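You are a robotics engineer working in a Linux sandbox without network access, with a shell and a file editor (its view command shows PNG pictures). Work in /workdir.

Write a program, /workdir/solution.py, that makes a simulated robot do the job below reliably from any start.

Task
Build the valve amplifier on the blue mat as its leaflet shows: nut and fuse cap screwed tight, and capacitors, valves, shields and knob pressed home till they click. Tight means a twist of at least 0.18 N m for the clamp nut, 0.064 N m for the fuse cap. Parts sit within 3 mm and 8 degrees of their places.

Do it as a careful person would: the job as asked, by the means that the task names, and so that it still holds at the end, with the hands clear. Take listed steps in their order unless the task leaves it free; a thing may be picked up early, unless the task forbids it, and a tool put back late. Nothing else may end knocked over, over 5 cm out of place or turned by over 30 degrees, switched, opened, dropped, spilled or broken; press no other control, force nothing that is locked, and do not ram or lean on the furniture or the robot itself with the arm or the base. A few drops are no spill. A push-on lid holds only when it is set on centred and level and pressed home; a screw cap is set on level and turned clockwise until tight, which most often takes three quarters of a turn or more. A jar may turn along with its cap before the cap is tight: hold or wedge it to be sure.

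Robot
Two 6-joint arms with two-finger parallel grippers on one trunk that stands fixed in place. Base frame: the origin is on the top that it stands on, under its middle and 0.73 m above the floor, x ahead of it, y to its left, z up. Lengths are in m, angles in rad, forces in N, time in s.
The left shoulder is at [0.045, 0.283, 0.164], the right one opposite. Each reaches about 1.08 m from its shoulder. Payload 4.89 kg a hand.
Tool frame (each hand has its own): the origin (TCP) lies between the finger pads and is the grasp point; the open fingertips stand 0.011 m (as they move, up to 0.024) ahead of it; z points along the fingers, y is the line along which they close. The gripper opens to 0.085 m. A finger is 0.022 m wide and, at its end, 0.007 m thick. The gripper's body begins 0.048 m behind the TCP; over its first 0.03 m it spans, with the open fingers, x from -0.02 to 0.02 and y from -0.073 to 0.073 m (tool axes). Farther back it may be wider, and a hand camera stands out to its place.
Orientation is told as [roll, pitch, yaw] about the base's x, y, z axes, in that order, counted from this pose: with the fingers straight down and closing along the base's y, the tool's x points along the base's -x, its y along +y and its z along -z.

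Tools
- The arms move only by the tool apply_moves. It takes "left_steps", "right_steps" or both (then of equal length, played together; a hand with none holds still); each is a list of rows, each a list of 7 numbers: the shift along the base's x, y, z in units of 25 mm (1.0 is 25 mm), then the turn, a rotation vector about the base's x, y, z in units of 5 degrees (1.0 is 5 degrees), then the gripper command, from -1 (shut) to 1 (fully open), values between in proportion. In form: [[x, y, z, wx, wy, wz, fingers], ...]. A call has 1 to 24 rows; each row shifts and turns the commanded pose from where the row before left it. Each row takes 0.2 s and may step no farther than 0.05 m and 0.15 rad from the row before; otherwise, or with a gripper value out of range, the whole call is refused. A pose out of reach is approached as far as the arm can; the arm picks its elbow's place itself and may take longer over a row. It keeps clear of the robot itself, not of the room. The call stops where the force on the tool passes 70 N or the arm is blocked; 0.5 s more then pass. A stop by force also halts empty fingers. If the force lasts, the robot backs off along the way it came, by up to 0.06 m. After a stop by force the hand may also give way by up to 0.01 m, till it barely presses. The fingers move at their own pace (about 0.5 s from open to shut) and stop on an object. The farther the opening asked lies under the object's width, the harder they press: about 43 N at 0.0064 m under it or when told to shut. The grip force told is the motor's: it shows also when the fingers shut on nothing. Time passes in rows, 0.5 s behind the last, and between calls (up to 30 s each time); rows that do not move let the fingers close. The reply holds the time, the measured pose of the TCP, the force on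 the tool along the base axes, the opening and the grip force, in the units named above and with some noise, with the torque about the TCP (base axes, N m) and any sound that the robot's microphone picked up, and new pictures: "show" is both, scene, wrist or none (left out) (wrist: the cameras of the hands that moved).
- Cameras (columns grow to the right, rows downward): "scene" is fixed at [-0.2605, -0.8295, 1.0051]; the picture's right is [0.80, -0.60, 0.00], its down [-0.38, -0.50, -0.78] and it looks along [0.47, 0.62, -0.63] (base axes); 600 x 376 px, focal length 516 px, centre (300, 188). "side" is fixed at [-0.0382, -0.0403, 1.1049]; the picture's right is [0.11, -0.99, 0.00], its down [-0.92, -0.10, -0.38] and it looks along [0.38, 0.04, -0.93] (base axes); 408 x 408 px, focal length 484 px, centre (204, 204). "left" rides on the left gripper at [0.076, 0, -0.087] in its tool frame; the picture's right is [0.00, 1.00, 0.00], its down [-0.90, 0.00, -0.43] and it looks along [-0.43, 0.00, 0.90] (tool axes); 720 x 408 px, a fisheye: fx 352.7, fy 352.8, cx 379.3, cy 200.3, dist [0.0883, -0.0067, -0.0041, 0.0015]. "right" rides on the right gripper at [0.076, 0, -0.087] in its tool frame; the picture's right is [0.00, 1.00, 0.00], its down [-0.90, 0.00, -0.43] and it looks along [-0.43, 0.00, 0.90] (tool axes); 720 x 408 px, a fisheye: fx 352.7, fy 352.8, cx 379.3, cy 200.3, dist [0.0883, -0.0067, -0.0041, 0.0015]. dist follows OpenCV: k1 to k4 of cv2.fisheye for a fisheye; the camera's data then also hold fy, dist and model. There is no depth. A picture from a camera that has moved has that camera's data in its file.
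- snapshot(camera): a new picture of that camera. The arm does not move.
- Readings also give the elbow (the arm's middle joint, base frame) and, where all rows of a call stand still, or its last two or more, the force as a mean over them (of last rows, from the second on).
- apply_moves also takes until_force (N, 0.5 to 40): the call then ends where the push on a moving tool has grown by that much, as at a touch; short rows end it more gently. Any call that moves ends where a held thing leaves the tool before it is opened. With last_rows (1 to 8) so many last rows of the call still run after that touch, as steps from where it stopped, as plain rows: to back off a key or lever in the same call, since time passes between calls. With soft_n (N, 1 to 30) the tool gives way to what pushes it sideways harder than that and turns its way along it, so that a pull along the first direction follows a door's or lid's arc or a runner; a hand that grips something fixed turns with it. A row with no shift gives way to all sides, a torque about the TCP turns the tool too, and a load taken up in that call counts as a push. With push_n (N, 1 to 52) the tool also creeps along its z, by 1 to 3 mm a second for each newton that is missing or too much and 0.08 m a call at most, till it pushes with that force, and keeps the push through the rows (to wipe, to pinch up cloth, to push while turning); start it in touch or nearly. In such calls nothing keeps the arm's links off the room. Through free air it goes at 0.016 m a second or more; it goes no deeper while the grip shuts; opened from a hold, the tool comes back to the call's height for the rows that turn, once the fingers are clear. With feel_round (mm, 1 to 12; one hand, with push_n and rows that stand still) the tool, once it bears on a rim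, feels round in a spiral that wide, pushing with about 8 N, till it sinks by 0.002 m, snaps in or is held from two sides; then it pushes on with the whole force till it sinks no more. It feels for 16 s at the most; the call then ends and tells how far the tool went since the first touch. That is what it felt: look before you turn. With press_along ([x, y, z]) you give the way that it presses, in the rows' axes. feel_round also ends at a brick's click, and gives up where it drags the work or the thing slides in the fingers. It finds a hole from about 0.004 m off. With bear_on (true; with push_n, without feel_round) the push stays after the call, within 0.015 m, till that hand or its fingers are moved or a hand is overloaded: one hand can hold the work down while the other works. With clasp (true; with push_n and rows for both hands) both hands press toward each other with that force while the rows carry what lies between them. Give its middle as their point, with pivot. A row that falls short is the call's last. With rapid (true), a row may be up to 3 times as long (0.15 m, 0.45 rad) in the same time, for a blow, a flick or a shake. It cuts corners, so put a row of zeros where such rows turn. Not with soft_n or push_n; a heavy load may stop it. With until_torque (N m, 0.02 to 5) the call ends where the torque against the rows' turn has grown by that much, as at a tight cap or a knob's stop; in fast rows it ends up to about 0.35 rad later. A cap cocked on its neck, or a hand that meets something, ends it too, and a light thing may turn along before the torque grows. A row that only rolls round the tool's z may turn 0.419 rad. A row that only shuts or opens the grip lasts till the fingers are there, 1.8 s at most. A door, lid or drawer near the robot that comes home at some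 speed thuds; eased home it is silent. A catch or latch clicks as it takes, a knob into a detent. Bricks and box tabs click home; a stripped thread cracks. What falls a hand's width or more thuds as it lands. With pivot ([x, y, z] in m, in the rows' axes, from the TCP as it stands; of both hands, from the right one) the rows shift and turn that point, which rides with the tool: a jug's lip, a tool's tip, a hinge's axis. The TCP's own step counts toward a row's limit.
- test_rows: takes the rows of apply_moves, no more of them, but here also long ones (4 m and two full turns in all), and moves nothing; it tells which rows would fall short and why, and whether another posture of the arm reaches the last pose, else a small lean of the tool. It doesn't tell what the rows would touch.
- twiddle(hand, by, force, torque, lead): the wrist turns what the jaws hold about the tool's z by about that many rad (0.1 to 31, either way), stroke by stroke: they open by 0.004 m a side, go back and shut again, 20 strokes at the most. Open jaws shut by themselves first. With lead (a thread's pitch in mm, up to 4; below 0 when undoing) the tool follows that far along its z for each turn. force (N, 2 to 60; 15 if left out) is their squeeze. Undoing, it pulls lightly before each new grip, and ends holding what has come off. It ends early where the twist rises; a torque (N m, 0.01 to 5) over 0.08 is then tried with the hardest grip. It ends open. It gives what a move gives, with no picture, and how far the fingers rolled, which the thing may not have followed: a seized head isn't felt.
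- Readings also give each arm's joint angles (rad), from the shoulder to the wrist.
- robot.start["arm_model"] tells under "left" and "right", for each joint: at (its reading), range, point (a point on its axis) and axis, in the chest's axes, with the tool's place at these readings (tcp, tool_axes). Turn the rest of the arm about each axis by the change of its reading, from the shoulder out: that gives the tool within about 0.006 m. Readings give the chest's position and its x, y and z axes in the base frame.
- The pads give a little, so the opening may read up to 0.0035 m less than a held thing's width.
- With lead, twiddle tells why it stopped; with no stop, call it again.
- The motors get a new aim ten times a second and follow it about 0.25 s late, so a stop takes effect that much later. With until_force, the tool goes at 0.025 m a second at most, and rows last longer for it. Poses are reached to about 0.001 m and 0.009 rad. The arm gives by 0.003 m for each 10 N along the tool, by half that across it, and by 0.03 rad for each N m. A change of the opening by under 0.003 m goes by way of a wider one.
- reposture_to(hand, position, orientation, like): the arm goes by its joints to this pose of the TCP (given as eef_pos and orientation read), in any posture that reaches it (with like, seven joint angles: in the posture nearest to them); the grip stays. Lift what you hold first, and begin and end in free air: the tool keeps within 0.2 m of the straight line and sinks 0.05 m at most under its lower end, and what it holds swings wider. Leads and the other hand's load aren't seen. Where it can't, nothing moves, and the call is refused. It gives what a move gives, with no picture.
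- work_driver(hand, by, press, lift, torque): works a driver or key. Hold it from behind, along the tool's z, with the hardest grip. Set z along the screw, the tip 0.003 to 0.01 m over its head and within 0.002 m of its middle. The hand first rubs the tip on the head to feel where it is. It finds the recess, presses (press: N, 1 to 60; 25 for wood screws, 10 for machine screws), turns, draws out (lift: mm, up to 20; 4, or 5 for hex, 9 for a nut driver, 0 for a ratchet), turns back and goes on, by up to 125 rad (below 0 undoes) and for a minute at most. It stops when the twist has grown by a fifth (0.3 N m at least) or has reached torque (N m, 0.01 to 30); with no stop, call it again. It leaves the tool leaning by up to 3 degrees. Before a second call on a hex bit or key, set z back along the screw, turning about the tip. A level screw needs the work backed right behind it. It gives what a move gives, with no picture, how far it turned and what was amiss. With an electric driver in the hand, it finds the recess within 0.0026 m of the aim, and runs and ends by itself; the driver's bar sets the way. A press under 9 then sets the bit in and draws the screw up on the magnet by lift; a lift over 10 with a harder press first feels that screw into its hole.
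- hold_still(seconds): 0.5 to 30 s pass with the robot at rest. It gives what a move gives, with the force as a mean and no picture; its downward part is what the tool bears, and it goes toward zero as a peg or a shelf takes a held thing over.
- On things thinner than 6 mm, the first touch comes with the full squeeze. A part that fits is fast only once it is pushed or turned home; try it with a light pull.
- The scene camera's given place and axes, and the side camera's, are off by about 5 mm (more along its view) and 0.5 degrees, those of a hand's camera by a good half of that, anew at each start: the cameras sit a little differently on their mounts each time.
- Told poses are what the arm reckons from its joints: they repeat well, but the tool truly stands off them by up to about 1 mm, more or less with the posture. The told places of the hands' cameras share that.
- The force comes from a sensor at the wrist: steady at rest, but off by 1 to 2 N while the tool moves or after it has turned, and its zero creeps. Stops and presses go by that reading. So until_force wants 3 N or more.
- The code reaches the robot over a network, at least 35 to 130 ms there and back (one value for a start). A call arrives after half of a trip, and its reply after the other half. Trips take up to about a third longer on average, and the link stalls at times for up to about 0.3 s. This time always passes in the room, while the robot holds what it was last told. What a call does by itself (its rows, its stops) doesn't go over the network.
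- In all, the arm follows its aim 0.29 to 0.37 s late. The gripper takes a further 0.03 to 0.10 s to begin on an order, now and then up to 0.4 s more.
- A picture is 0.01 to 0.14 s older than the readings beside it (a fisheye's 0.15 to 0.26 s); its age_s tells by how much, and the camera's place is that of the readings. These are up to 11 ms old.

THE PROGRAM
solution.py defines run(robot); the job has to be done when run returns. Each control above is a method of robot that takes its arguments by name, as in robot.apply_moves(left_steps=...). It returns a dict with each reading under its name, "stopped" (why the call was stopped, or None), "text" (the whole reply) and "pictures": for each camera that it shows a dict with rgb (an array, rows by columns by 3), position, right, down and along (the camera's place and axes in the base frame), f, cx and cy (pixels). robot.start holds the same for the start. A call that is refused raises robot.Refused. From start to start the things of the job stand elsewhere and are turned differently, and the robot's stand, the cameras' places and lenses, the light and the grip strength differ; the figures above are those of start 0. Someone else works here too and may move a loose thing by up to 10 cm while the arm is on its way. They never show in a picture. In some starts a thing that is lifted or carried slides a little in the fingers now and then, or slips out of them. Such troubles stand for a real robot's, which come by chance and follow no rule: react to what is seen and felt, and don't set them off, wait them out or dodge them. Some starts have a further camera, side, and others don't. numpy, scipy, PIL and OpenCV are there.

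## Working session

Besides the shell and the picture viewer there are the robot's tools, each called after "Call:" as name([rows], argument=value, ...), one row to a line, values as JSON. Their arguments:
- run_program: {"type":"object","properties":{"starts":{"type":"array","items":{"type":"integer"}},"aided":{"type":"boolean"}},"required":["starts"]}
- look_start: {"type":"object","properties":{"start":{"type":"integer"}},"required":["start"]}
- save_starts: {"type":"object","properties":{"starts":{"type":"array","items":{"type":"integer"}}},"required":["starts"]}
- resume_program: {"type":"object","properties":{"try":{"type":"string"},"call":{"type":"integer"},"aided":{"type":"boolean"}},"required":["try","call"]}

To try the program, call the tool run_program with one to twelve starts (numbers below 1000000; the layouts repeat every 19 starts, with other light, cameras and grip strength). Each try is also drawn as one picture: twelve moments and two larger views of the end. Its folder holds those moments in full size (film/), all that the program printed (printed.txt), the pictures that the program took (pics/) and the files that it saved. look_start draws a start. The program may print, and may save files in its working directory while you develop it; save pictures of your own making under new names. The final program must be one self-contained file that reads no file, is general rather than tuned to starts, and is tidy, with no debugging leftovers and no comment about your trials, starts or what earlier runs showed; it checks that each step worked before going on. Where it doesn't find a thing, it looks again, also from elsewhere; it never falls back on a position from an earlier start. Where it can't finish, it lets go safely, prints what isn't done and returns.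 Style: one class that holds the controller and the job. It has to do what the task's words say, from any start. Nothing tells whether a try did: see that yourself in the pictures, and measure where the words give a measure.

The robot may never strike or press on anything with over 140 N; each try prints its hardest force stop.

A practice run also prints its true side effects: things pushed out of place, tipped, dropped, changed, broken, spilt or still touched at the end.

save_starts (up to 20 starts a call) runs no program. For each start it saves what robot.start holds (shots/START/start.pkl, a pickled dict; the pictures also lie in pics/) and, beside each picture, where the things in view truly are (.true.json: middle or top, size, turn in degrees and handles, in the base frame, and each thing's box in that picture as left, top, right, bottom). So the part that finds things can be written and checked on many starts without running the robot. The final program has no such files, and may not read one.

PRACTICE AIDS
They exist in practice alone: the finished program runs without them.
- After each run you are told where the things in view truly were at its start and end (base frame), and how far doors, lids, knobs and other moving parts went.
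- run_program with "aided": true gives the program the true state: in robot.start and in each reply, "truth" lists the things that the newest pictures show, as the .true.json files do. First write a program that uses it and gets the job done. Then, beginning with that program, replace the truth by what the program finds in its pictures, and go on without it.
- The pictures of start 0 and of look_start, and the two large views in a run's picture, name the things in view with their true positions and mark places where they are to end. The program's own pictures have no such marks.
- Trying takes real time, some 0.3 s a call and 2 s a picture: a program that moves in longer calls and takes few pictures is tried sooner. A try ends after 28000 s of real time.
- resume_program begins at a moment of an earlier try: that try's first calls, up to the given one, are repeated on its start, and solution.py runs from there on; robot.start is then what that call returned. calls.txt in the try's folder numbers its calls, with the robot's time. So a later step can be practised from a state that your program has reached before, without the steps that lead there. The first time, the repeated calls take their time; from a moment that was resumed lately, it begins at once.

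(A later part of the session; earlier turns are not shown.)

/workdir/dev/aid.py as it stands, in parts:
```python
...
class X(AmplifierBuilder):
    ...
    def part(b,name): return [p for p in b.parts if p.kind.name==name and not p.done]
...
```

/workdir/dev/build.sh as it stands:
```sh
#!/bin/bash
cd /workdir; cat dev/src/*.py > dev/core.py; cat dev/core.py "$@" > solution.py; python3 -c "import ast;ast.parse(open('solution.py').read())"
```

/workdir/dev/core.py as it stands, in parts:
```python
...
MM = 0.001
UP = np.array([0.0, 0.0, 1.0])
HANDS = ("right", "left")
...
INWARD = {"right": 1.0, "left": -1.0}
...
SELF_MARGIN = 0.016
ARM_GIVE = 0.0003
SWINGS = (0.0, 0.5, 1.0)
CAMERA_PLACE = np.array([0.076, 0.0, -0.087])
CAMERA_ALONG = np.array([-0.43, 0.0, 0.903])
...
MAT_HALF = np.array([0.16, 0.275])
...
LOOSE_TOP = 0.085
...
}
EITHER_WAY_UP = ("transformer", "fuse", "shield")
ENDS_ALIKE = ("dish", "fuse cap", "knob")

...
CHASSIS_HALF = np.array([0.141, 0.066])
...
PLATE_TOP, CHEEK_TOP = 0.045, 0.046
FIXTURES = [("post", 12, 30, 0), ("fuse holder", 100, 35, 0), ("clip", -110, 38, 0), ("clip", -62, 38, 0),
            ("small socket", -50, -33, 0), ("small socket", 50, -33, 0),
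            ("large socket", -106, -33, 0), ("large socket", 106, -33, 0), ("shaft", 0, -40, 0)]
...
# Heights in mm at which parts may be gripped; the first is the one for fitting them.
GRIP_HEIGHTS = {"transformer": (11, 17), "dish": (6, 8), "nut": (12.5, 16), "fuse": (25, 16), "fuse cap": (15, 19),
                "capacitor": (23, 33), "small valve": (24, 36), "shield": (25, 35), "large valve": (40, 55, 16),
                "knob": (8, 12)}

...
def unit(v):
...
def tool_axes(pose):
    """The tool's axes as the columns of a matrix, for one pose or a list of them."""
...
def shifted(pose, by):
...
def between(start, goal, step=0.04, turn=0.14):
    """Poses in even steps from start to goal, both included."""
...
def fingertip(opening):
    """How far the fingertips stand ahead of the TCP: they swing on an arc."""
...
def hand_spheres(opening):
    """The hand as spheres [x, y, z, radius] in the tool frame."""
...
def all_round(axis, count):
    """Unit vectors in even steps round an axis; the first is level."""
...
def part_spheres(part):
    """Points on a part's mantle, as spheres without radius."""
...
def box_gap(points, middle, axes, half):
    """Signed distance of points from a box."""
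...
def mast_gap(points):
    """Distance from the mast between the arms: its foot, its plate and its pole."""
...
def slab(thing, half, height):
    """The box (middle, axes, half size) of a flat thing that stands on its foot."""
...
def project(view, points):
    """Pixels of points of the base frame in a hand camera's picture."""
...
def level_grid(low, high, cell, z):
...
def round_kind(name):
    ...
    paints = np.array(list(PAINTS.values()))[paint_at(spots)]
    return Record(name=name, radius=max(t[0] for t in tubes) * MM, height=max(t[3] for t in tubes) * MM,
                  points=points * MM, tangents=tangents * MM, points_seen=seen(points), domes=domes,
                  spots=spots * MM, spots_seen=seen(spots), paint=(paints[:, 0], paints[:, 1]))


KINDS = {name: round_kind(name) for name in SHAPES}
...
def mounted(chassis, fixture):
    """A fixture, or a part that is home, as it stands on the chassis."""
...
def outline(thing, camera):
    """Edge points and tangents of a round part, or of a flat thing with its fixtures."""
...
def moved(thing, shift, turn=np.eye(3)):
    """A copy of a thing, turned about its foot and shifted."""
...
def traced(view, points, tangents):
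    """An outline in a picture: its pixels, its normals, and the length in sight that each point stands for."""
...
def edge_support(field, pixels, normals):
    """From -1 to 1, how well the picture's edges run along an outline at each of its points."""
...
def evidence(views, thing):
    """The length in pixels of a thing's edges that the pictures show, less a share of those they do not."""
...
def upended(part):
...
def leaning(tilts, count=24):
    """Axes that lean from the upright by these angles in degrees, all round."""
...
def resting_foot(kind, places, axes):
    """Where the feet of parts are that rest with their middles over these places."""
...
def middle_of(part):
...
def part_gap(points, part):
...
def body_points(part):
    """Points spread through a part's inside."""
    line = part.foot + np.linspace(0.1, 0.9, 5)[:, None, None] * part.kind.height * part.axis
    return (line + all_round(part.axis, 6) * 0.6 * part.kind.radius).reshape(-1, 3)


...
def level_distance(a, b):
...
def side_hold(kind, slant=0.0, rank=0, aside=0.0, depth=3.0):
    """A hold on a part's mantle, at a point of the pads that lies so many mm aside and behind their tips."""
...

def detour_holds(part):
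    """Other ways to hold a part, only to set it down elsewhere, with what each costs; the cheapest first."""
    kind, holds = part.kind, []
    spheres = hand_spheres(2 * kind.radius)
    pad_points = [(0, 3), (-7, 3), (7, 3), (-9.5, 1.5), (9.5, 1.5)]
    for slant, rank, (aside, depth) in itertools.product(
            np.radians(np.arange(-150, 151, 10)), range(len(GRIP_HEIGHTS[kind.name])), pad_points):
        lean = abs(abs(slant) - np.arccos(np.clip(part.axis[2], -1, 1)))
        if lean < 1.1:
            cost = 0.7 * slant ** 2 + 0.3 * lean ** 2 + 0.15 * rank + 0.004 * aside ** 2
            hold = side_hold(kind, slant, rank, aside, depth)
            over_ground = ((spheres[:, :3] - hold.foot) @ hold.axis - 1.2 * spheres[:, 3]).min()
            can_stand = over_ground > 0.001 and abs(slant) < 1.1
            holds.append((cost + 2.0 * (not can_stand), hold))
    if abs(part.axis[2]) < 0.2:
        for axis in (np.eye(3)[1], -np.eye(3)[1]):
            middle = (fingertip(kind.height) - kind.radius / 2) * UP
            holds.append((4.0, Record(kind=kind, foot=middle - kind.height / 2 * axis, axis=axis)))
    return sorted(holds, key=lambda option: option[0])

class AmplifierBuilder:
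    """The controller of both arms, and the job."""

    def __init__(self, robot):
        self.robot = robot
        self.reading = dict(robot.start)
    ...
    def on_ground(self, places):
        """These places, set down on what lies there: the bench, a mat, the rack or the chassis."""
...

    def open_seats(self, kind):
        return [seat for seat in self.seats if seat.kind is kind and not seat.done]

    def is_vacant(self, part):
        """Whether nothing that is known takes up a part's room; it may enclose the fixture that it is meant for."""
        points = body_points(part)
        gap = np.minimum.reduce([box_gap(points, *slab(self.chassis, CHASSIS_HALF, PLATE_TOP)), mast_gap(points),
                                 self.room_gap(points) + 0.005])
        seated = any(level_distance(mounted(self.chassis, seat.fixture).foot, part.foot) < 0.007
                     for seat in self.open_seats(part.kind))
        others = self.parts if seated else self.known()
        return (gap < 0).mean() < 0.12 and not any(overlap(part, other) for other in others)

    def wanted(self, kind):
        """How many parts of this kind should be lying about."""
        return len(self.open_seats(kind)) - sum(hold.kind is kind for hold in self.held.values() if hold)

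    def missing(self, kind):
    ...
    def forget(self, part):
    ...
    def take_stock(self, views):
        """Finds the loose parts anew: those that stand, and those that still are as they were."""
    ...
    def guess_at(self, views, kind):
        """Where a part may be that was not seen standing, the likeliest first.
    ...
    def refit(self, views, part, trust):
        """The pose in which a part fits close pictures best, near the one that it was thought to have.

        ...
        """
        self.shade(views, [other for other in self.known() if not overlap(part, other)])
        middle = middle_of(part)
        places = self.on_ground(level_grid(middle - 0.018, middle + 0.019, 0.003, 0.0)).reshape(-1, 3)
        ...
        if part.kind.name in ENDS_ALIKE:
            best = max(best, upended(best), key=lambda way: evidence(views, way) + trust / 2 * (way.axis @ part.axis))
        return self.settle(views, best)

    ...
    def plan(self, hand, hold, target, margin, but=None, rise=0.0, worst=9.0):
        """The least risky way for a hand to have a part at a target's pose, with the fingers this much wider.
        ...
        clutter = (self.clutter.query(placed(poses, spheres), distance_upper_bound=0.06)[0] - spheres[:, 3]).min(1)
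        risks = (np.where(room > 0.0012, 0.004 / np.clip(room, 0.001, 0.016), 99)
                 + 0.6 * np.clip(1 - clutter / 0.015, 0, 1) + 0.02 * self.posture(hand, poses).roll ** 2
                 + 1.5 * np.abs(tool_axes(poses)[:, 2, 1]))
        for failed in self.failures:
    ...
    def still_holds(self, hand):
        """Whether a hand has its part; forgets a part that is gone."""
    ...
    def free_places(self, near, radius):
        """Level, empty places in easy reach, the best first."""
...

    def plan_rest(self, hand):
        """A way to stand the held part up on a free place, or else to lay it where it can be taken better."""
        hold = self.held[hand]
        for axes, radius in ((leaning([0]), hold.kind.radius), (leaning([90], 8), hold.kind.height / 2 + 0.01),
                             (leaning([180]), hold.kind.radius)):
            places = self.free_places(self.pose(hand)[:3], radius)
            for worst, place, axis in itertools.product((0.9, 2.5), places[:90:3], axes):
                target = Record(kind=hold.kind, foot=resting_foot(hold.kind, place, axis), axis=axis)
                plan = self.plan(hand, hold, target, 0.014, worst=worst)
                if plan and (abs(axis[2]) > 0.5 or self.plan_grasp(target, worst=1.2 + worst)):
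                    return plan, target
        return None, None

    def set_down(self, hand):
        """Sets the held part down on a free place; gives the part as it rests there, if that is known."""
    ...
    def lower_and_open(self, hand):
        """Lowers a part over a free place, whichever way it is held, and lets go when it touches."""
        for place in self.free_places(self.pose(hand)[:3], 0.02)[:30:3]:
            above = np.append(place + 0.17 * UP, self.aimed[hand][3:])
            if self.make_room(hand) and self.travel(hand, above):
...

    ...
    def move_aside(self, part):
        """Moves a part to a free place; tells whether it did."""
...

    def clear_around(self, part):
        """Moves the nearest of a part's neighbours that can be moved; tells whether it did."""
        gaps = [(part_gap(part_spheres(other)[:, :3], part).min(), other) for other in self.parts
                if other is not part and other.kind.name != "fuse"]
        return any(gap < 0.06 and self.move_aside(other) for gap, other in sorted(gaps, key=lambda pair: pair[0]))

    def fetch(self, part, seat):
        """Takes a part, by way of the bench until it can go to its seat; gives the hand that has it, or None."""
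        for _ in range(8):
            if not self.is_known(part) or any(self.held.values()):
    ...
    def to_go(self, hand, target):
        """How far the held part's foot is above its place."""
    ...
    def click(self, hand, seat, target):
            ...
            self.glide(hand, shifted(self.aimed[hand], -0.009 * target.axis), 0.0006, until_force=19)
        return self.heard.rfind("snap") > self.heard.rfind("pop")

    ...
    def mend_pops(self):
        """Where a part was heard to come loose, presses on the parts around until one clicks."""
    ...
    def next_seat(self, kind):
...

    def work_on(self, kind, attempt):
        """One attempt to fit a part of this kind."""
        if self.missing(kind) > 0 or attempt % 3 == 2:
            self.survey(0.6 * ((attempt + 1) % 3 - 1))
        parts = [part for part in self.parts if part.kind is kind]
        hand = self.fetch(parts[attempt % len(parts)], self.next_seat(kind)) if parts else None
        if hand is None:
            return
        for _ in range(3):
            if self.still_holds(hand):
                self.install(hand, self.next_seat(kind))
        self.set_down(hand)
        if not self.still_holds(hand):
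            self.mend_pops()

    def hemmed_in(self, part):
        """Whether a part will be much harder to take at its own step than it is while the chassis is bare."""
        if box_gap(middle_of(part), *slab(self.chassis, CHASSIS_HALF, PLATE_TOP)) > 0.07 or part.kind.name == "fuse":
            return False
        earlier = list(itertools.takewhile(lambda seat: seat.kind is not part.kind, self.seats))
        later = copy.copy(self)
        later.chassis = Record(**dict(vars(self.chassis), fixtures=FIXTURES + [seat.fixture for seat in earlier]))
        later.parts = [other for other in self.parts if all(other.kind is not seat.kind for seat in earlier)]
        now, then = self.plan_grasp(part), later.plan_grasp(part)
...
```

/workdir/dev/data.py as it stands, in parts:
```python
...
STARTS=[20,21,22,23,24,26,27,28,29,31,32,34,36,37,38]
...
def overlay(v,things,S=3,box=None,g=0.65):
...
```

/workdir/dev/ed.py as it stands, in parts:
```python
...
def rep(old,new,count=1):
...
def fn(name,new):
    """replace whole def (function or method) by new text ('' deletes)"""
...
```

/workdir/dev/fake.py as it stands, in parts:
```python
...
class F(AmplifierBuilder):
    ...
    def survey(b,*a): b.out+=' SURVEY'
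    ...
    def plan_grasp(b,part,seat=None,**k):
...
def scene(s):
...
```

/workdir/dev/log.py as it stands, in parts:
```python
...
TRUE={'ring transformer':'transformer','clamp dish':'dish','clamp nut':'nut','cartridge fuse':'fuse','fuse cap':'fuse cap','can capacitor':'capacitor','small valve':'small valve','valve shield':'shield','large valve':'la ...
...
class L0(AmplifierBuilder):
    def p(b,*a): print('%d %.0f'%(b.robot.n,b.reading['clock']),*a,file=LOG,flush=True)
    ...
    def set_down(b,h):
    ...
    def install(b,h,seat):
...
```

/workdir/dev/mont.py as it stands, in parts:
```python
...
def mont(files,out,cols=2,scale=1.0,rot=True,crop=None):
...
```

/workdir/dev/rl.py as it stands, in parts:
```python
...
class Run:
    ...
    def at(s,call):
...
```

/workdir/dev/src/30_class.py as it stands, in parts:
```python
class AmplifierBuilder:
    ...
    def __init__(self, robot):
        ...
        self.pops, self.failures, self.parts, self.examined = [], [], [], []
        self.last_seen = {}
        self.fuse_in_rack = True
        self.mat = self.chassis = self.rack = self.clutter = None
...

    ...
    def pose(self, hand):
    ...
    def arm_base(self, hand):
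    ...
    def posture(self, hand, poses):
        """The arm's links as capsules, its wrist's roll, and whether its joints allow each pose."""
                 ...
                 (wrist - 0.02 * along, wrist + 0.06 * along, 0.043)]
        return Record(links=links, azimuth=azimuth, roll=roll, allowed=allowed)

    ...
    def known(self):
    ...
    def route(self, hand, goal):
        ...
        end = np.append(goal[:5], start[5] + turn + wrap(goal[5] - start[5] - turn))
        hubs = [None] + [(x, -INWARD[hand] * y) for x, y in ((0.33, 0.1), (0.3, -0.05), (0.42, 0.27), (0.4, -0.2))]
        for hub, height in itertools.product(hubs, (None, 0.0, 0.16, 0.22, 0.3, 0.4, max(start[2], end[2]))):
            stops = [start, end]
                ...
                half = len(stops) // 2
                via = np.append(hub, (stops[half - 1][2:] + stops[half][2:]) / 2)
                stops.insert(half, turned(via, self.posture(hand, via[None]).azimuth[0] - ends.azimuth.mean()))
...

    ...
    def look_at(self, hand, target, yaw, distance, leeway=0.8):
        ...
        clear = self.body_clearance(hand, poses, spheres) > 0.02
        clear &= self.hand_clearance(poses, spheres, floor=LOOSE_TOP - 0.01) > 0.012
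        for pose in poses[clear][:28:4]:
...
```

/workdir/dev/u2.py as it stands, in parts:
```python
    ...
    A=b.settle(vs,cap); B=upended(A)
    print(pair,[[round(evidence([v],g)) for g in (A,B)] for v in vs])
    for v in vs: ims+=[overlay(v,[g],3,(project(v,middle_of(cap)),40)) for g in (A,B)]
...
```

View /workdir/pics/a.png

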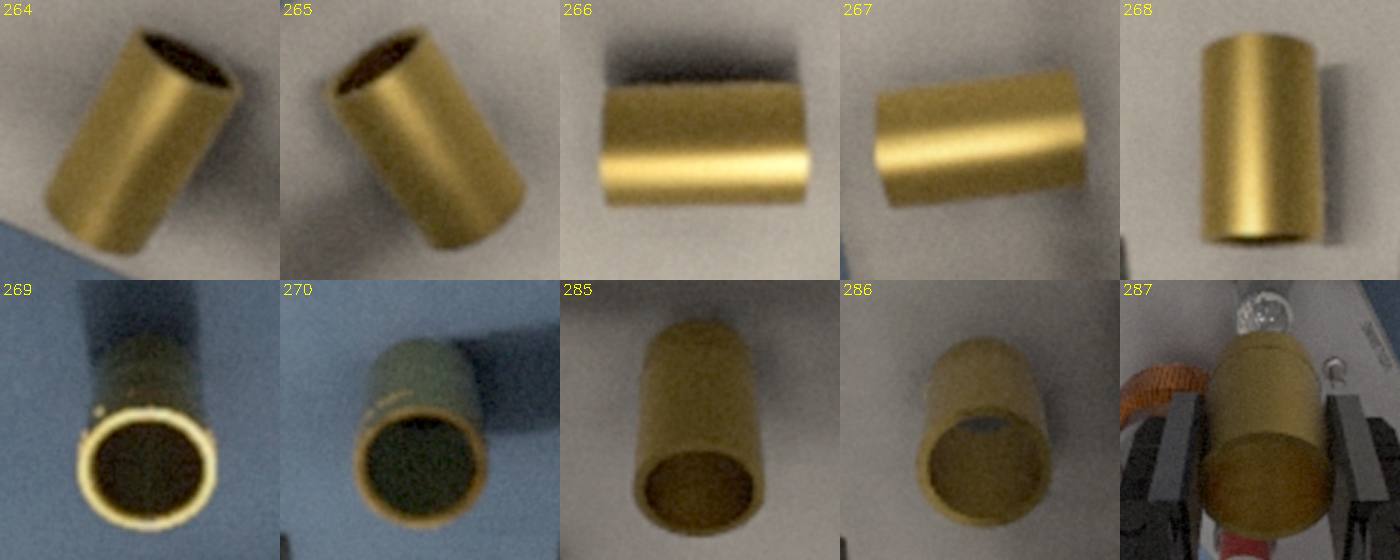

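```bash
cd /workdir/dev; python3 - <<'E'
from ed import *
fn('evidence','''
def end_evidence(views, part):
    """In the pictures that show one of a part's ends: the pixels of its edges that are there, less those that are not."""
    total = 0.0
    for view in views:
        if abs(unit(view.place - middle_of(part)) @ part.axis) > 0.42:
            pixels, normals, length = traced(view, *outline(part, view.place))
            total += ((edge_support(view.sharp, pixels, normals) - 0.2) * length).sum()
    return total
''')
rep("key=lambda way: evidence(views, way) +","key=lambda way: end_evidence(views, way) +")
rep('''EITHER_WAY_UP = ("transformer", "fuse", "shield")
ENDS_ALIKE = ("dish", "fuse cap", "knob")''','''EITHER_WAY_UP = ("transformer", "fuse")
ENDS_ALIKE = ("dish", "fuse cap", "shield", "knob")''')
rep("return (line + all_round(part.axis, 6) * 0.6 * part.kind.radius).reshape(-1, 3)","return (line + all_round(part.axis, 8) * part.kind.wall).reshape(-1, 3)")
rep('"""Points spread through a part\'s inside."""','"""Points spread through a part\'s wall."""')
rep('''height=max(t[3] for t in tubes) * MM,
''','''height=max(t[3] for t in tubes) * MM,
                  wall=max(t[0] + t[1] for t in tubes) / 2 * MM,
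''')
fn('overlap','''
def share_within(part, other):
    return (part_gap(body_points(part), other) < 0).mean()


def overlap(a, b):
    """Whether two parts would take up the same room."""
    return max(share_within(a, b), share_within(b, a)) > 0.12
''')
fn('is_vacant','''
    def is_vacant(self, part):
        """Whether nothing that is known takes up a part's room; it may enclose what is on its own seat."""
        points = body_points(part)
        gap = np.minimum.reduce([box_gap(points, *slab(self.chassis, CHASSIS_HALF, PLATE_TOP)), mast_gap(points),
                                 self.room_gap(points) + 0.005])
        if (gap < 0).mean() > 0.12 or any(overlap(part, other) for other in self.parts):
            return False
        if any(level_distance(self.place_of(seat).foot, part.foot) < 0.007 for seat in self.open_seats(part.kind)):
            return True
        return (all(share_within(mounted(self.chassis, fixture), part) < 0.3 for fixture in FIXTURES)
                and not any(overlap(part, self.place_of(seat)) for seat in self.seats if seat.done))
''')
rep("mounted(self.chassis, seat.fixture)","self.place_of(seat)",0)
rep('''    def open_seats(self, kind):''','''    def place_of(self, seat):
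        """A seat's part as it stands when it is home."""
        return mounted(self.chassis, seat.fixture)

    def open_seats(self, kind):''')
rep('''        self.shade(views, [other for other in self.known() if not overlap(part, other)])
''','''        self.shade(views, [other for other in self.known() if share_within(other, part) < 0.12])
''')
fn('detour_holds','''
def detour_holds(part):
    """Other ways to hold a part, only to set it down elsewhere, with what each costs; the cheapest first.

    A hold costs more if it does not let the part be stood up, and most if it does not let it be laid down either.
    """
    kind, holds = part.kind, []
    spheres = hand_spheres(2 * kind.radius)
    pad_points = [(0, 3), (-7, 3), (7, 3), (-9.5, 1.5), (9.5, 1.5)]
    for slant, rank, (aside, depth) in itertools.product(
            np.radians(np.arange(-150, 151, 10)), range(len(GRIP_HEIGHTS[kind.name])), pad_points):
        lean = abs(abs(slant) - np.arccos(np.clip(part.axis[2], -1, 1)))
        if lean < MOST_LEAN:
            cost = 0.7 * slant ** 2 + 0.3 * lean ** 2 + 0.15 * rank + 0.004 * aside ** 2
            hold = side_hold(kind, slant, rank, aside, depth)
            ups = np.array([hold.axis, np.sign(slant) * np.cross([0, 1, 0], hold.axis)])
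            over_ground = ((spheres[:, :3] - hold.foot) @ ups.T - 1.2 * spheres[:, 3:]).min(0) + [0, kind.radius]
            can_stand, can_lie = (over_ground > 0.0008) & (-ups[:, 2] > np.cos(MOST_LEAN))
            holds.append((cost + (0.0 if can_stand else 2.0 if can_lie else 5.0), hold))
    if abs(part.axis[2]) < 0.2:
        for side, aside in itertools.product((-1, 1), (0, -8, 8)):
            axis, middle = side * np.eye(3)[1], np.array([aside * MM, 0, fingertip(kind.height) - kind.radius / 2])
            holds.append((4.0 + 0.008 * aside ** 2, Record(kind=kind, foot=middle - kind.height / 2 * axis, axis=axis)))
    return sorted(holds, key=lambda option: option[0])
''')
rep("ARM_GIVE = 0.0003\n","ARM_GIVE = 0.0003\nMOST_LEAN = 0.92\n")
fn('clear_around','''
    def clear_around(self, part):
        """If it is its neighbours that keep a part from being taken, moves one away; tells whether it did."""
        gaps = [(part_gap(part_spheres(other)[:, :3], part).min(), other) for other in self.parts if other is not part]
        cleared = copy.copy(self)
        cleared.parts = [other for gap, other in gaps if gap > 0.05]
        return cleared.plan_grasp(part) is not None and any(
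            gap <= 0.05 and self.move_aside(other) for gap, other in sorted(gaps, key=lambda pair: pair[0]))
''')
fn('work_on','''
    def work_on(self, kind, attempt):
        """One attempt to fit a part of this kind.

        A shield clicks on only one of the sockets, and on neither if it is upside down, which does not show.
        """
        if self.missing(kind) > 0 or attempt % 3 == 2:
            self.survey(0.6 * ((attempt + 1) % 3 - 1))
        parts = [part for part in self.parts if part.kind is kind]
        hand = self.fetch(parts[attempt % len(parts)], self.next_seat(kind)) if parts else None
        if hand is None:
            return
        self.silent_seats = set()
        for _ in range(3):
            if self.still_holds(hand):
                self.install(hand, self.next_seat(kind))
            if self.held[hand] and kind.name == "shield" and len(self.silent_seats) == len(self.open_seats(kind)):
                self.held[hand] = upended(self.held[hand])
                break
        self.set_down(hand)
        if not self.still_holds(hand):
            self.mend_pops()
''')
rep('''        return self.heard.rfind("snap") > self.heard.rfind("pop")''','''        if "snap" not in self.heard and self.to_go(hand, target) < 0.002:
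            self.silent_seats.add(seat.fixture)
        return self.heard.rfind("snap") > self.heard.rfind("pop")''')
rep('''        self.last_seen = {}
''','''        self.last_seen, self.silent_seats = {}, set()
''')
E
./build.sh dev/log.py; cat > u4.py <<'E'
from fake import *
def one(a):
    name,tilt=a; b=scene(20); k=KINDS[name]; p=[p for p in b.parts if p.kind is k][0]; b.forget(p); b.fuse_in_rack=False
    place=b.free_places(np.array([0.3,-0.2,0]),0.03)[3]; ax=leaning([tilt],24)[-1]; p=Record(kind=k,foot=resting_foot(k,place,ax),axis=ax); b.parts.append(p)
    t=time.time(); h=b.fetch(p,b.next_seat(k))
    return f'{name} {tilt} {h} {time.time()-t:.0f}s '+' '.join(re.findall(r'SLANT-?\d+|END|NOPLAN|NOREST| z-?\d| r\d\.\d',b.out))
from multiprocessing import Pool
names=['transformer','dish','nut','fuse','fuse cap','capacitor','small valve','shield','large valve','knob']
for r in Pool(2).imap(one,[(n,180 if n in('dish','nut','fuse cap','capacitor','shield','knob') else 90) for n in names]): print(r[:200],flush=True)
E
OMP_NUM_THREADS=1 timeout 570 python3 u4.py
```

```text
transformer 90 left 2s  r0.4 SLANT-70  z0  r0.4  r0.4  r0.7 SLANT-40  z1  r0.4  r0.4  r0.4
dish 180 right 2s  r0.6 SLANT-130  z0  r0.9  r0.9  r0.7 SLANT-40  z1  r0.5  r0.5  r0.4
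nut 180 None 16s  r0.5 SLANT-130  z-1  r0.5  r0.5  r0.5 SLANT-130  z-1  r0.5  r0.5  r0.5 SLANT-130  z-1  r0.5  r0.5  r0.5 SLANT-130  z-1  r0.5  r0.5  r0.5 SLANT-130  z-1  r0.5  r0.5  r0.5 SLANT-130  z
fuse 90 left 5s  r0.5 SLANT-70  z0  r0.4  r0.4  r0.4 SLANT-50  z1  r0.5  r0.5  r0.4
fuse cap 180 None 11s  r0.5 SLANT-130  z-1  r0.4  r0.4  r0.4 SLANT-130  z-1  r0.4  r0.4  r0.4 SLANT-130  z-1  r0.4  r0.4  r0.4 SLANT-130  z-1  r0.4  r0.4  r0.4 SLANT-130  z-1  r0.4  r0.4  r0.4 SLANT-1
capacitor 180 right 2s  r0.4 SLANT-130  z0  r0.4  r0.4  r0.6 SLANT-50  z1  r0.5  r0.5  r0.4
small valve 90 left 3s  r0.4 SLANT-70  z0  r0.4  r0.4  r0.4 SLANT-50  z1  r0.5  r0.5  r0.4
shield 180 None 4s  r0.4 SLANT-130  z0  r0.4  z0  r0.7  z0  r0.9  z0  r0.4
large valve 90 None 1s  r0.4 SLANT-70 NOREST
knob 180 None 15s  r0.4 SLANT-130  z-1  r0.4  r0.4  r0.4 SLANT-130  z-1  r0.4  r0.4  r0.4 SLANT-130  z-1  r0.4  r0.4  r0.4 SLANT-130  z-1  r0.4  r0.4  r0.4 SLANT-130  z-1  r0.4  r0.4  r0.4 SLANT-130  
```

```bash
cd /workdir/dev; cat > u5.py <<'E'
from fake import *
for name in ['nut','fuse cap','knob','large valve','dish','fuse']:
    k=KINDS[name]; p=Record(kind=k,foot=np.zeros(3),axis=np.array([0,1.,0]))
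    print(name,[(round(c,2),round(np.degrees(np.arctan2(h.axis[0],-h.axis[2])))) for c,h in detour_holds(p)[:8:2]])
    b=scene(20); q=[p for p in b.parts if p.kind is k][0]; b.forget(q)
    place=b.free_places(np.array([0.3,-0.2,0]),0.03)[0]; out=[]
    up=Record(kind=k,foot=np.zeros(3),axis=-UP); c,hold=detour_holds(up)[0]
    for ax in leaning([90],8):
        t=Record(kind=k,foot=resting_foot(k,place,ax),axis=ax); g=b.plan_grasp(t); pl=b.plan('right',hold,t,0.014)
        out.append('%s/%s'%(g and '%.1f'%g.trouble,pl and '%.1f'%pl.risk))
    print('  ',place,'%.2f'%c,out)
E
OMP_NUM_THREADS=1 python3 u5.py
```

```text
nut [(np.float64(0.57), -40), (np.float64(0.68), 50), (np.float64(0.72), 40), (np.float64(0.77), 40)]
   [ 0.43 -0.13  0.  ] 5.83 ['3.3/0.9', '1.3/0.7', '1.6/0.4', '2.0/2.1', '2.0/None', '1.5/None', '1.2/1.2', '1.3/None']
fuse cap [(np.float64(0.57), -40), (np.float64(0.68), -50), (np.float64(0.72), -40), (np.float64(0.77), -40)]
   [ 0.43 -0.13  0.  ] 5.83 ['3.3/1.2', '1.2/0.9', '1.4/0.4', '1.9/None', '1.9/None', '1.5/None', '1.2/1.6', '1.2/None']
knob [(np.float64(0.72), -40), (np.float64(0.77), -40), (np.float64(0.83), 50), (np.float64(0.88), 50)]
   [ 0.45 -0.13  0.  ] 5.83 ['3.4/0.4', '3.2/0.4', '1.4/0.4', '3.2/None', '1.3/None', '1.3/None', '1.3/0.7', '3.2/None']
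large valve [(np.float64(0.57), -40), (np.float64(0.68), -50), (np.float64(0.72), -40), (np.float64(0.77), -40)]
   [ 0.43 -0.13  0.  ] 5.83 ['2.8/0.8', '1.2/0.7', '1.4/0.4', '1.5/1.8', '1.5/None', '1.5/None', '1.1/1.3', '1.2/None']
dish [(np.float64(0.77), -40), (np.float64(0.88), 50), (np.float64(0.92), 40), (np.float64(0.93), 40)]
   [ 0.43 -0.13  0.  ] 5.83 ['3.3/0.5', '1.6/0.7', '1.7/0.4', '2.4/1.2', '2.1/None', '1.7/2.1', '1.3/0.9', '1.6/None']
fuse [(np.float64(0.57), -40), (np.float64(0.68), -50), (np.float64(0.72), -40), (np.float64(0.77), -40)]
   [ 0.43 -0.13  0.  ] 6.19 ['3.7/0.6', '1.5/0.8', '1.6/0.4', '2.8/1.4', '2.6/None', '1.7/1.3', '1.5/0.7', '1.5/None']
```

```bash
cd /workdir/dev; python3 - <<'E'
from ed import *
rep('''GRIP_HEIGHTS = {"transformer": (11, 17), "dish": (6, 8), "nut": (12.5, 16), "fuse": (25, 16), "fuse cap": (15, 19),
                "capacitor": (23, 33), "small valve": (24, 36), "shield": (25, 35), "large valve": (40, 55, 16),
                "knob": (8, 12)}''','''GRIP_HEIGHTS = {"transformer": (11, 17), "dish": (6, 8, 3), "nut": (12.5, 16, 10.5), "fuse": (25, 16),
                "fuse cap": (15, 19, 10), "capacitor": (23, 33), "small valve": (24, 36), "shield": (25, 35),
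                "large valve": (40, 55, 16), "knob": (8, 12, 5)}
# Points of the pads that may do the gripping: mm aside from their middle and behind their tips.
PAD_POINTS = [(0, 3), (-3.5, 3), (3.5, 3), (-7, 3), (7, 3), (-9.5, 1.5), (9.5, 1.5)]''')
rep("    pad_points = [(0, 3), (-7, 3), (7, 3), (-9.5, 1.5), (9.5, 1.5)]\n","")
rep("pad_points","PAD_POINTS")
E
./build.sh dev/log.py; sed -i "s/|NOPLAN|/|NOPLAN|NOTRAVEL.*?\\\\)|/; s/r\[:200\]/r[:330]/" u4.py; OMP_NUM_THREADS=1 timeout 570 python3 u4.py;  cat > u5.py <<'E'
from fake import *
for s in STARTS[:-1]:
    b=scene(s); print(s,[len(b.free_places(np.array([0.3,0,0]),r)) for r in (0.012,0.028,0.035,0.047)],end='; ')
E
OMP_NUM_THREADS=1 python3 u5.py
```

```text
transformer 90 left 2s  r0.4 SLANT-70  z0  r0.4  r0.4  r0.7 SLANT-40  z1  r0.4  r0.4  r0.4
dish 180 right 2s  r0.6 SLANT-130  z0  r0.9  r0.9  r0.7 SLANT-40  z1  r0.5  r0.5  r0.4
nut 180 right 3s  r0.5 SLANT-130  z0  r0.4  r0.4  r0.7 SLANT-50  z1  r0.8  r0.8  r0.4
fuse 90 left 5s  r0.5 SLANT-70  z0  r0.4  r0.4  r0.4 SLANT-50  z1  r0.5  r0.5  r0.4 NOTRAVEL(left [ 0.42 -0.16  0.12 -0.   -0.87  0.52]->[ 0.46 -0.14  0.11  0.    0.    0.9 ]) NOTRAVEL(left [ 0.42 -0.16  0.12 -0.   -0.87  0.52]->[ 0.47 -0.14  0.11  0.    0.    1.3 ]) NOTRAVEL(left [ 0.42 -0.16  0.12 -0.   -0.87  0.52]->[ 0.46 -0
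fuse cap 180 right 2s  r0.5 SLANT-130  z0  r0.7  r0.7  r0.4 SLANT-50  z1  r0.8  r0.8  r0.4
capacitor 180 right 2s  r0.4 SLANT-130  z0  r0.4  r0.4  r0.7 SLANT-50  z1  r0.7  r0.7  r0.4
small valve 90 left 3s  r0.4 SLANT-70  z0  r0.4  r0.4  r0.4 SLANT-50  z1  r0.5  r0.5  r0.4
shield 180 None 4s  r0.4 SLANT-130  z0  r0.4 NOTRAVEL(left [ 0.41 -0.16  0.13 -0.    0.87 -0.52]->[ 0.35 -0.17  0.13 -0.   -0.7   0.79])  z0  r0.7 NOTRAVEL(left [ 0.41 -0.16  0.13 -0.    0.87 -0.52]->[ 0.39 -0.18  0.13 -0.   -0.7   1.57])  z0  r0.9 NOTRAVEL(left [ 0.41 -0.16  0.13 -0.    0.87 -0.52]->[ 0.42 -0.18  0.13 -0.23 -0.
large valve 90 None 1s  r0.4 SLANT-70 NOREST
knob 180 right 3s  r0.5 SLANT-130  z0  r0.4  r0.4  r0.5 SLANT-50 NOTRAVEL(right [ 0.41 -0.19  0.12 -0.   -0.7   0.79]->[ 0.46 -0.16  0.11  0.    0.    2.39]) NOTRAVEL(right [ 0.41 -0.19  0.12 -0.   -0.7   0.79]->[ 0.46 -0.15  0.11  0.    0.    2.79]) NOTRAVEL(right [ 0.41 -0.19  0.12 -0.   -0.7   0.79]->[ 0.45 -0.16  0.11  0.   
20 [67, 5, 3, 0]; 21 [81, 15, 6, 0]; 22 [160, 64, 45, 33]; 23 [78, 24, 7, 2]; 24 [44, 15, 7, 2]; 26 [65, 31, 23, 16]; 27 [39, 11, 4, 0]; 28 [76, 22, 7, 1]; 29 [142, 63, 49, 36]; 31 [148, 73, 59, 45]; 32 [99, 34, 19, 9]; 34 [157, 54, 35, 14]; 36 [85, 21, 7, 1]; 37 [107, 22, 10, 2]; 
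```

```bash
cd /workdir/dev; cat > u6.py <<'E'
from fake import *
def why(b,h,a,g):
    for hgt in (None,0.22,0.4):
        st=[a,g] if hgt is None else [a,shifted(a,(hgt-a[2])*UP),shifted(g,(hgt-g[2])*UP),g]
        P=np.concatenate([between(x,y) for x,y in zip(st,st[1:])]); sp=b.loaded_spheres(h); po=b.posture(h,P)
        print(hgt,'allowed',po.allowed.all(),'roll',po.roll[[0,-1]],'body',b.body_clearance(h,P,sp)[::3]*100,'hand',b.hand_clearance(P,sp,floor=LOOSE_TOP).min())
b=scene(20); why(b,'left',np.array([0.41,-0.16,0.13,0,0.87,-0.52]),np.array([0.35,-0.17,0.13,0,-0.7,0.79]))
b=scene(24); why(b,'right',np.array([0.44,-0.29,0.64,0,0,1.57]),np.array([0.22,0.41,0.1,0,-0.25,3.7]))
E
OMP_NUM_THREADS=1 python3 u6.py
```

```text
None allowed True roll [0.16 2.03] body [2.39 2.31 2.31 2.33 2.33 2.3 ] hand 0.030032776773384076
0.22 allowed False roll [0.16 2.03] body [   2.39 -100.      2.36    2.3     2.31    2.31    2.3     2.3 ] hand 0.030032776773384076
0.4 allowed False roll [0.16 2.03] body [   2.39 -100.   -100.   -100.   -100.     -0.72    1.73    2.31    1.72    2.31    2.3 ] hand 0.030032776773384076
None allowed False roll [1.56 2.53] body [2.39 2.35 2.32 2.31 2.3  2.3  2.3  2.3 ] hand 0.0024221342598427648
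0.22 allowed False roll [1.56 2.53] body [   2.39    2.33    2.31    2.3     2.31    2.31    2.32    2.31    2.31    2.3  -100.   -100.  ] hand 0.0024221342598427648
0.4 allowed False roll [1.56 2.53] body [   2.39    2.33    2.3     2.3     2.3     2.3     2.31   -0.8  -100.   -100.   -100.   -100.  ] hand 0.0024221342598427648
```

```bash
cd /workdir/dev; python3 - <<'E'
from ed import *
rep("clear &= self.hand_clearance(poses, spheres, floor=LOOSE_TOP - 0.01) > 0.012","clear &= self.hand_clearance(poses, spheres, floor=LOOSE_TOP - 0.008) > 0.012")
rep('''        hubs = [None] + [(x, -INWARD[hand] * y) for x, y in ((0.33, 0.1), (0.3, -0.05), (0.42, 0.27), (0.4, -0.2))]
''','''        hubs = [None, (start[:2] + end[:2]) / 2]
        hubs += [(x, -INWARD[hand] * y) for x, y in ((0.33, 0.1), (0.3, -0.05), (0.42, 0.27), (0.4, -0.2))]
''')
rep("via = np.append(hub, (stops[half - 1][2:] + stops[half][2:]) / 2)","via = shifted(np.append(hub, (stops[half - 1][2:] + stops[half][2:]) / 2), 0.05 * UP)")
rep("Record(links=links, azimuth=azimuth, roll=roll, allowed=allowed)","Record(links=links, azimuth=azimuth, bend=bend, roll=roll, allowed=allowed)")
rep('''        risks = (np.where(room > 0.0012, 0.004 / np.clip(room, 0.001, 0.016), 99)
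                 + 0.6 * np.clip(1 - clutter / 0.015, 0, 1) + 0.02 * self.posture(hand, poses).roll ** 2
                 + 1.5 * np.abs(tool_axes(poses)[:, 2, 1]))''','''        posture = self.posture(hand, hovers)
        risks = (np.where(room > 0.0012, 0.004 / np.clip(room, 0.001, 0.016), 99)
                 + 0.6 * np.clip(1 - clutter / 0.015, 0, 1) + 1.5 * np.abs(tool_axes(poses)[:, 2, 1])
                 + 0.02 * posture.roll ** 2 + np.maximum(0.8 - posture.bend, 0))''')
fn('free_places','''
    def free_poses(self, kind, axes, near):
        """Poses with one of these axes in which a part would rest level, free and in easy reach; the best first."""
        places = self.on_ground(level_grid((0.15, -0.33), (0.5, 0.46), 0.02, 0.0)).reshape(-1, 3)
        options = []
        for axis in axes:
            part = Record(kind=kind, foot=resting_foot(kind, np.zeros(3), axis), axis=axis)
            spread = part_spheres(part)[:, :3] * [1, 1, 0]
            under = self.on_ground(places[:, None] + spread + 0.008 * unit(spread))
            room = np.minimum.reduce([self.things_gap(under + 0.01 * UP), self.room_gap(under),
                                      self.clutter.query(under)[0] + 0.015,
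                                      (under - self.mat.foot) @ self.mat.axes[:, 1] + MAT_HALF[1] + 0.01]
                                     + [level_distance(under, self.arm_base(hand)) - 0.2 for hand in HANDS]).min(1)
            merit = 6 * np.minimum(room, 0.05) - level_distance(places, near)
            usable = (np.ptp(under[..., 2], axis=1) == 0) & (places[:, 2] < 0.005) & (room > 0.008)
            options += [(value, moved(part, place)) for value, place in zip(merit[usable], places[usable])]
        return [part for _, part in sorted(options, key=lambda option: -option[0])]
''')
fn('plan_rest','''
    def plan_rest(self, hand):
        """A way to stand the held part up on a free place, or else to lay it where it can be taken better."""
        hold, near = self.held[hand], self.pose(hand)[:3]
        standing = self.free_poses(hold.kind, [UP], near)[:120:3]
        lying = self.free_poses(hold.kind, leaning([90], 8), near)[:300:3]
        for parts, worst, regrasp in ((standing, 0.9, None), (standing, 2.5, None), (lying, 0.9, 1.8),
                                      (lying, 2.5, 2.7), (lying, 4.0, None)):
            for part in parts:
                plan = self.plan(hand, hold, part, 0.014, worst=worst)
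                if plan and (regrasp is None or self.plan_grasp(part, worst=regrasp)):
                    return plan, part
        return None, None
''')
rep('''        for place in self.free_places(self.pose(hand)[:3], 0.02)[:30:3]:
            above = np.append(place + 0.17 * UP, self.aimed[hand][3:])''','''        for part in self.free_poses(self.held[hand].kind, [UP], self.pose(hand)[:3])[:30:3]:
            above = np.append(part.foot + 0.17 * UP, self.aimed[hand][3:])''')
E
./build.sh dev/log.py; sed -i "s/b.free_places(np.array(\[0.3,-0.2,0\]),0.03)\[3\]/b.free_poses(k,[UP],np.array([0.3,-0.2,0]))[0].foot/; s/r\[:330\]/r[:230]/; s/scene(20)/scene(int(sys.argv[1]))/" u4.py; for s in 20 27; do OMP_NUM_THREADS=1 timeout 280 python3 u4.py $s; done
```

```text
transformer 90 left 2s  r0.6 SLANT-40  z1  r0.6  r0.6  r0.4 NOTRAVEL(right [ 0.33 -0.13  0.64  0.    0.    2.07]->[ 0.44 -0.29  0.64  0.    0.    1.57])
dish 180 right 4s  r0.7 SLANT-130  z0  r0.6  r0.6  r0.4 SLANT40  z1  r0.4  r0.4  r0.4
nut 180 left 9s  r0.6 SLANT-130 NOTRAVEL(right [ 0.17 -0.1   0.1   0.    0.   -1.54]->[ 0.11 -0.11  0.13  0.    0.87 -3.14])  r0.6 SLANT130  z0  r0.7  r0.7  r0.5 SLANT-50  z1  r0.9  r0.9  r0.4 NOTRAVEL(right [ 0.33 -0.13  0.64  0.
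fuse 90 left 4s  r0.4 SLANT-70  z0  r0.4  r0.4  r0.6 SLANT-50  z1  r0.7  r0.7  r0.4 NOTRAVEL(right [ 0.33 -0.13  0.64  0.    0.    2.07]->[ 0.44 -0.29  0.64  0.    0.    1.57])
fuse cap 180 left 4s  r0.5 SLANT-130  z0  r0.8  r0.8  r0.5 SLANT-50  z1  r0.8  r0.8  r0.4 NOTRAVEL(right [ 0.16 -0.03  0.64  0.    0.    2.57]->[ 0.44 -0.29  0.64  0.    0.    1.57])
capacitor 180 left 5s  r0.4 SLANT-130  z0  r0.6  r0.6  r0.5 SLANT-50  z1  r0.8 NOTRAVEL(left [ 0.17 -0.17  0.13  0.    0.7  -1.57]->[ 0.09 -0.15  0.14  0.   -0.87  0.35])  z1  r0.6  r0.6  r0.4 NOTRAVEL(right [ 0.33 -0.13  0.64  0.
small valve 90 left 2s  r0.4 SLANT-50  z1  r0.9  r0.9  r0.4
shield 180 right 4s  r0.4 SLANT-130  z0  r0.6  r0.6  r0.4 SLANT-50  z1  r0.8  r0.8  r0.4
large valve 90 right 1s  r0.4 SLANT-50  z1  r0.4  r0.4  r0.4
knob 180 left 8s  r0.6 SLANT-130 NOTRAVEL(right [ 0.17 -0.1   0.1   0.    0.   -1.54]->[ 0.11 -0.11  0.12  0.    0.87 -3.14])  r0.6 SLANT130  z0  r0.7  r0.7  r0.5 SLANT-50  z1  r0.8  r0.8  r0.4 NOTRAVEL(right [ 0.33 -0.13  0.64  0
transformer 90 left 2s  r0.5 SLANT-50  z1  r0.6  r0.6  r0.4
dish 180 left 7s  r0.9 SLANT-130  z0  r0.8  r0.8  r0.4 SLANT50  z1  r0.7  r0.7  r0.4
nut 180 left 6s  r0.8 SLANT-130  z0  r0.5  r0.5  r0.7 SLANT-50  z1  r0.5  r0.5  r0.5
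fuse 90 left 2s  r1.2 SLANT-50  z1  r0.8  r0.8  r0.4 NOTRAVEL(right [ 0.33 -0.13  0.64  0.    0.    2.07]->[ 0.44 -0.29  0.64  0.    0.    1.57])
fuse cap 180 left 7s  r0.8 SLANT-130  z0  r0.5  r0.5  r0.6 SLANT-50  z1  r0.5  r0.5  r0.4
capacitor 180 right 4s  r0.6 SLANT-130  z0  r0.7  r0.7  r0.9 SLANT-50  z1  r0.7  r0.7  r0.4
small valve 90 left 1s  r0.4 SLANT-50  z1  r0.6  r0.6  r0.4 NOTRAVEL(right [ 0.33 -0.13  0.64  0.    0.    2.07]->[ 0.44 -0.29  0.64  0.    0.    1.57])
shield 180 right 7s  r0.4 SLANT-130  z0  r0.5  r0.5  r0.6 SLANT-50  z1  r0.6  r0.6  r0.4 NOTRAVEL(left [ 0.33  0.13  0.64  0.    0.   -2.07]->[ 0.44  0.29  0.64  0.    0.   -1.57])
large valve 90 left 2s  r0.4 SLANT-50  z1  r0.4  r0.4  r0.4
knob 180 left 17s  r0.9 SLANT-130  z0  r0.5  r0.5  r0.7 SLANT50  z1  r0.6  r0.6  r0.4 NOTRAVEL(left [ 0.35  0.4   0.12  0.    0.87 -1.92]->[0.38 0.43 0.14 0.   0.   2.12]) NOTRAVEL(left [ 0.35  0.4   0.12  0.    0.87 -1.92]->[ 0.4
```

```bash
cd /workdir/dev; cat > u1.py <<'E'
from rl import *
def one(a):
    s,call,name=a.split(':'); call=int(call); R=Run(s); out=[a]
    k0=min(k for k in R.d['states'] if k>=call); b=R.at(k0)
    ns=[]
    for n,v in enumerate(R.V):
        if v['call']>call:
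            if 'survey' in v['tag'] and 'examine' not in v['tag']: ns.append(n)
            elif ns: break
    vs=[R.view(n,b) for n in ns]; k=KINDS[name]
    T=[t for v in vs for t in v.truth if TRUE.get(t['name'])==name]; t=min(T,key=lambda t:np.linalg.norm(b.last_seen[name]-t['centre'])) if name in b.last_seen else max(T,key=lambda t:t['tilt']); P=np.array(t['centre'])
    if not call: b.parts=[]
    b.shade(vs); b.take_stock(vs); b.examined=[]
    G=b.guess_at(vs,k); out.append('true %s t%d last %s'%(P*1e3,t['tilt'],b.last_seen.get(name)))
    seen=[]
    for g in G:
        if all(np.linalg.norm(middle_of(g)-middle_of(o))>0.018 for o in seen): seen.append(g)
    out.append(' '.join(('*' if np.linalg.norm(middle_of(g)-P)<0.006 else '')+'%.2f'%g.score for g in seen[:14]))
    E=[]
    for n in range(ns[-1]+1,len(R.V)):
        if 'examine' not in R.V[n]['tag']: break
        v=R.V[n]
        if np.linalg.norm(np.cross(P-v['told_place'],v['told_axes'][:,2]))<0.02: E.append(R.view(n,b))
    best=min(G,key=lambda g:np.linalg.norm(middle_of(g)-P))
    if E: r=b.refit(E[:3],best,0); out.append('refit %s %s %.2f'%([v.n for v in E],(middle_of(r)-P)*1e3,r.score))
    V=sorted(E[:3]+vs,key=lambda v:np.linalg.norm(v.place-P)+np.linalg.norm(project(v,P)-v.centre)/2000)[:4]
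    return '\n  '.join(out),[overlay(v,[best]*(i==0),4,(project(v,P),32)) for i,v in enumerate([V[0]]+V)]
if __name__=='__main__':
    from multiprocessing import Pool
    ims=[]
    for o,i in Pool(2).imap(one,sys.argv[1:]): print(o,flush=True); ims+=i
    mont(ims,'/workdir/pics/a.png',5,rot=False)
E
rm -f ../pics/a.png; OMP_NUM_THREADS=1 timeout 570 python3 u1.py 77:397:fuse 78:406:fuse 80:370:fuse 76:317:fuse 84:648:fuse
```

```text
77:397:fuse
  true [328.  -4.  63.] t0 last [ 0.33 -0.    0.13]
  *0.19 0.17 0.16 0.16 0.15 0.23 0.10 0.18 0.17 0.17 0.08 0.16 0.15 0.13
  refit [100, 101, 102] [-0.08  0.07 -0.12] 0.32
78:406:fuse
  true [350.  32.  63.] t0 last [0.35 0.03 0.13]
  0.26 0.18 0.17 0.14 0.13 0.12 0.12 0.12 *0.12 0.12 0.19 0.18 0.09 0.17
  refit [114, 115, 116] [ 5.32  1.79 -1.76] 0.16
80:370:fuse
  true [ 352. -112.   18.] t0 last [ 0.28 -0.1   0.15]
  0.22 0.21 0.18 0.18 0.16 0.15 0.13 0.12 0.11 0.18 0.15 0.15 0.14 0.14
  refit [98, 99, 100] [12.68 -6.56 -4.72] 0.22
76:317:fuse
  true [418. -93.   5.] t90 last [ 0.33 -0.06  0.15]
  0.23 0.20 0.18 0.16 0.14 0.18 0.17 0.17 0.16 0.15 0.15 0.06 0.11 0.17
  refit [84, 85, 86, 88, 89] [0.44 0.43 0.06] 0.27
84:648:fuse
  true [320.  13.  60.] t135 last [0.31 0.   0.13]
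  *0.22 0.22 0.18 0.16 0.14 0.20 0.11 0.19 0.18 0.10 0.17 0.17 0.16 0.07
  refit [137, 139, 140, 141, 142, 154, 156] [ 0.46 -0.22  1.07] 0.35
```

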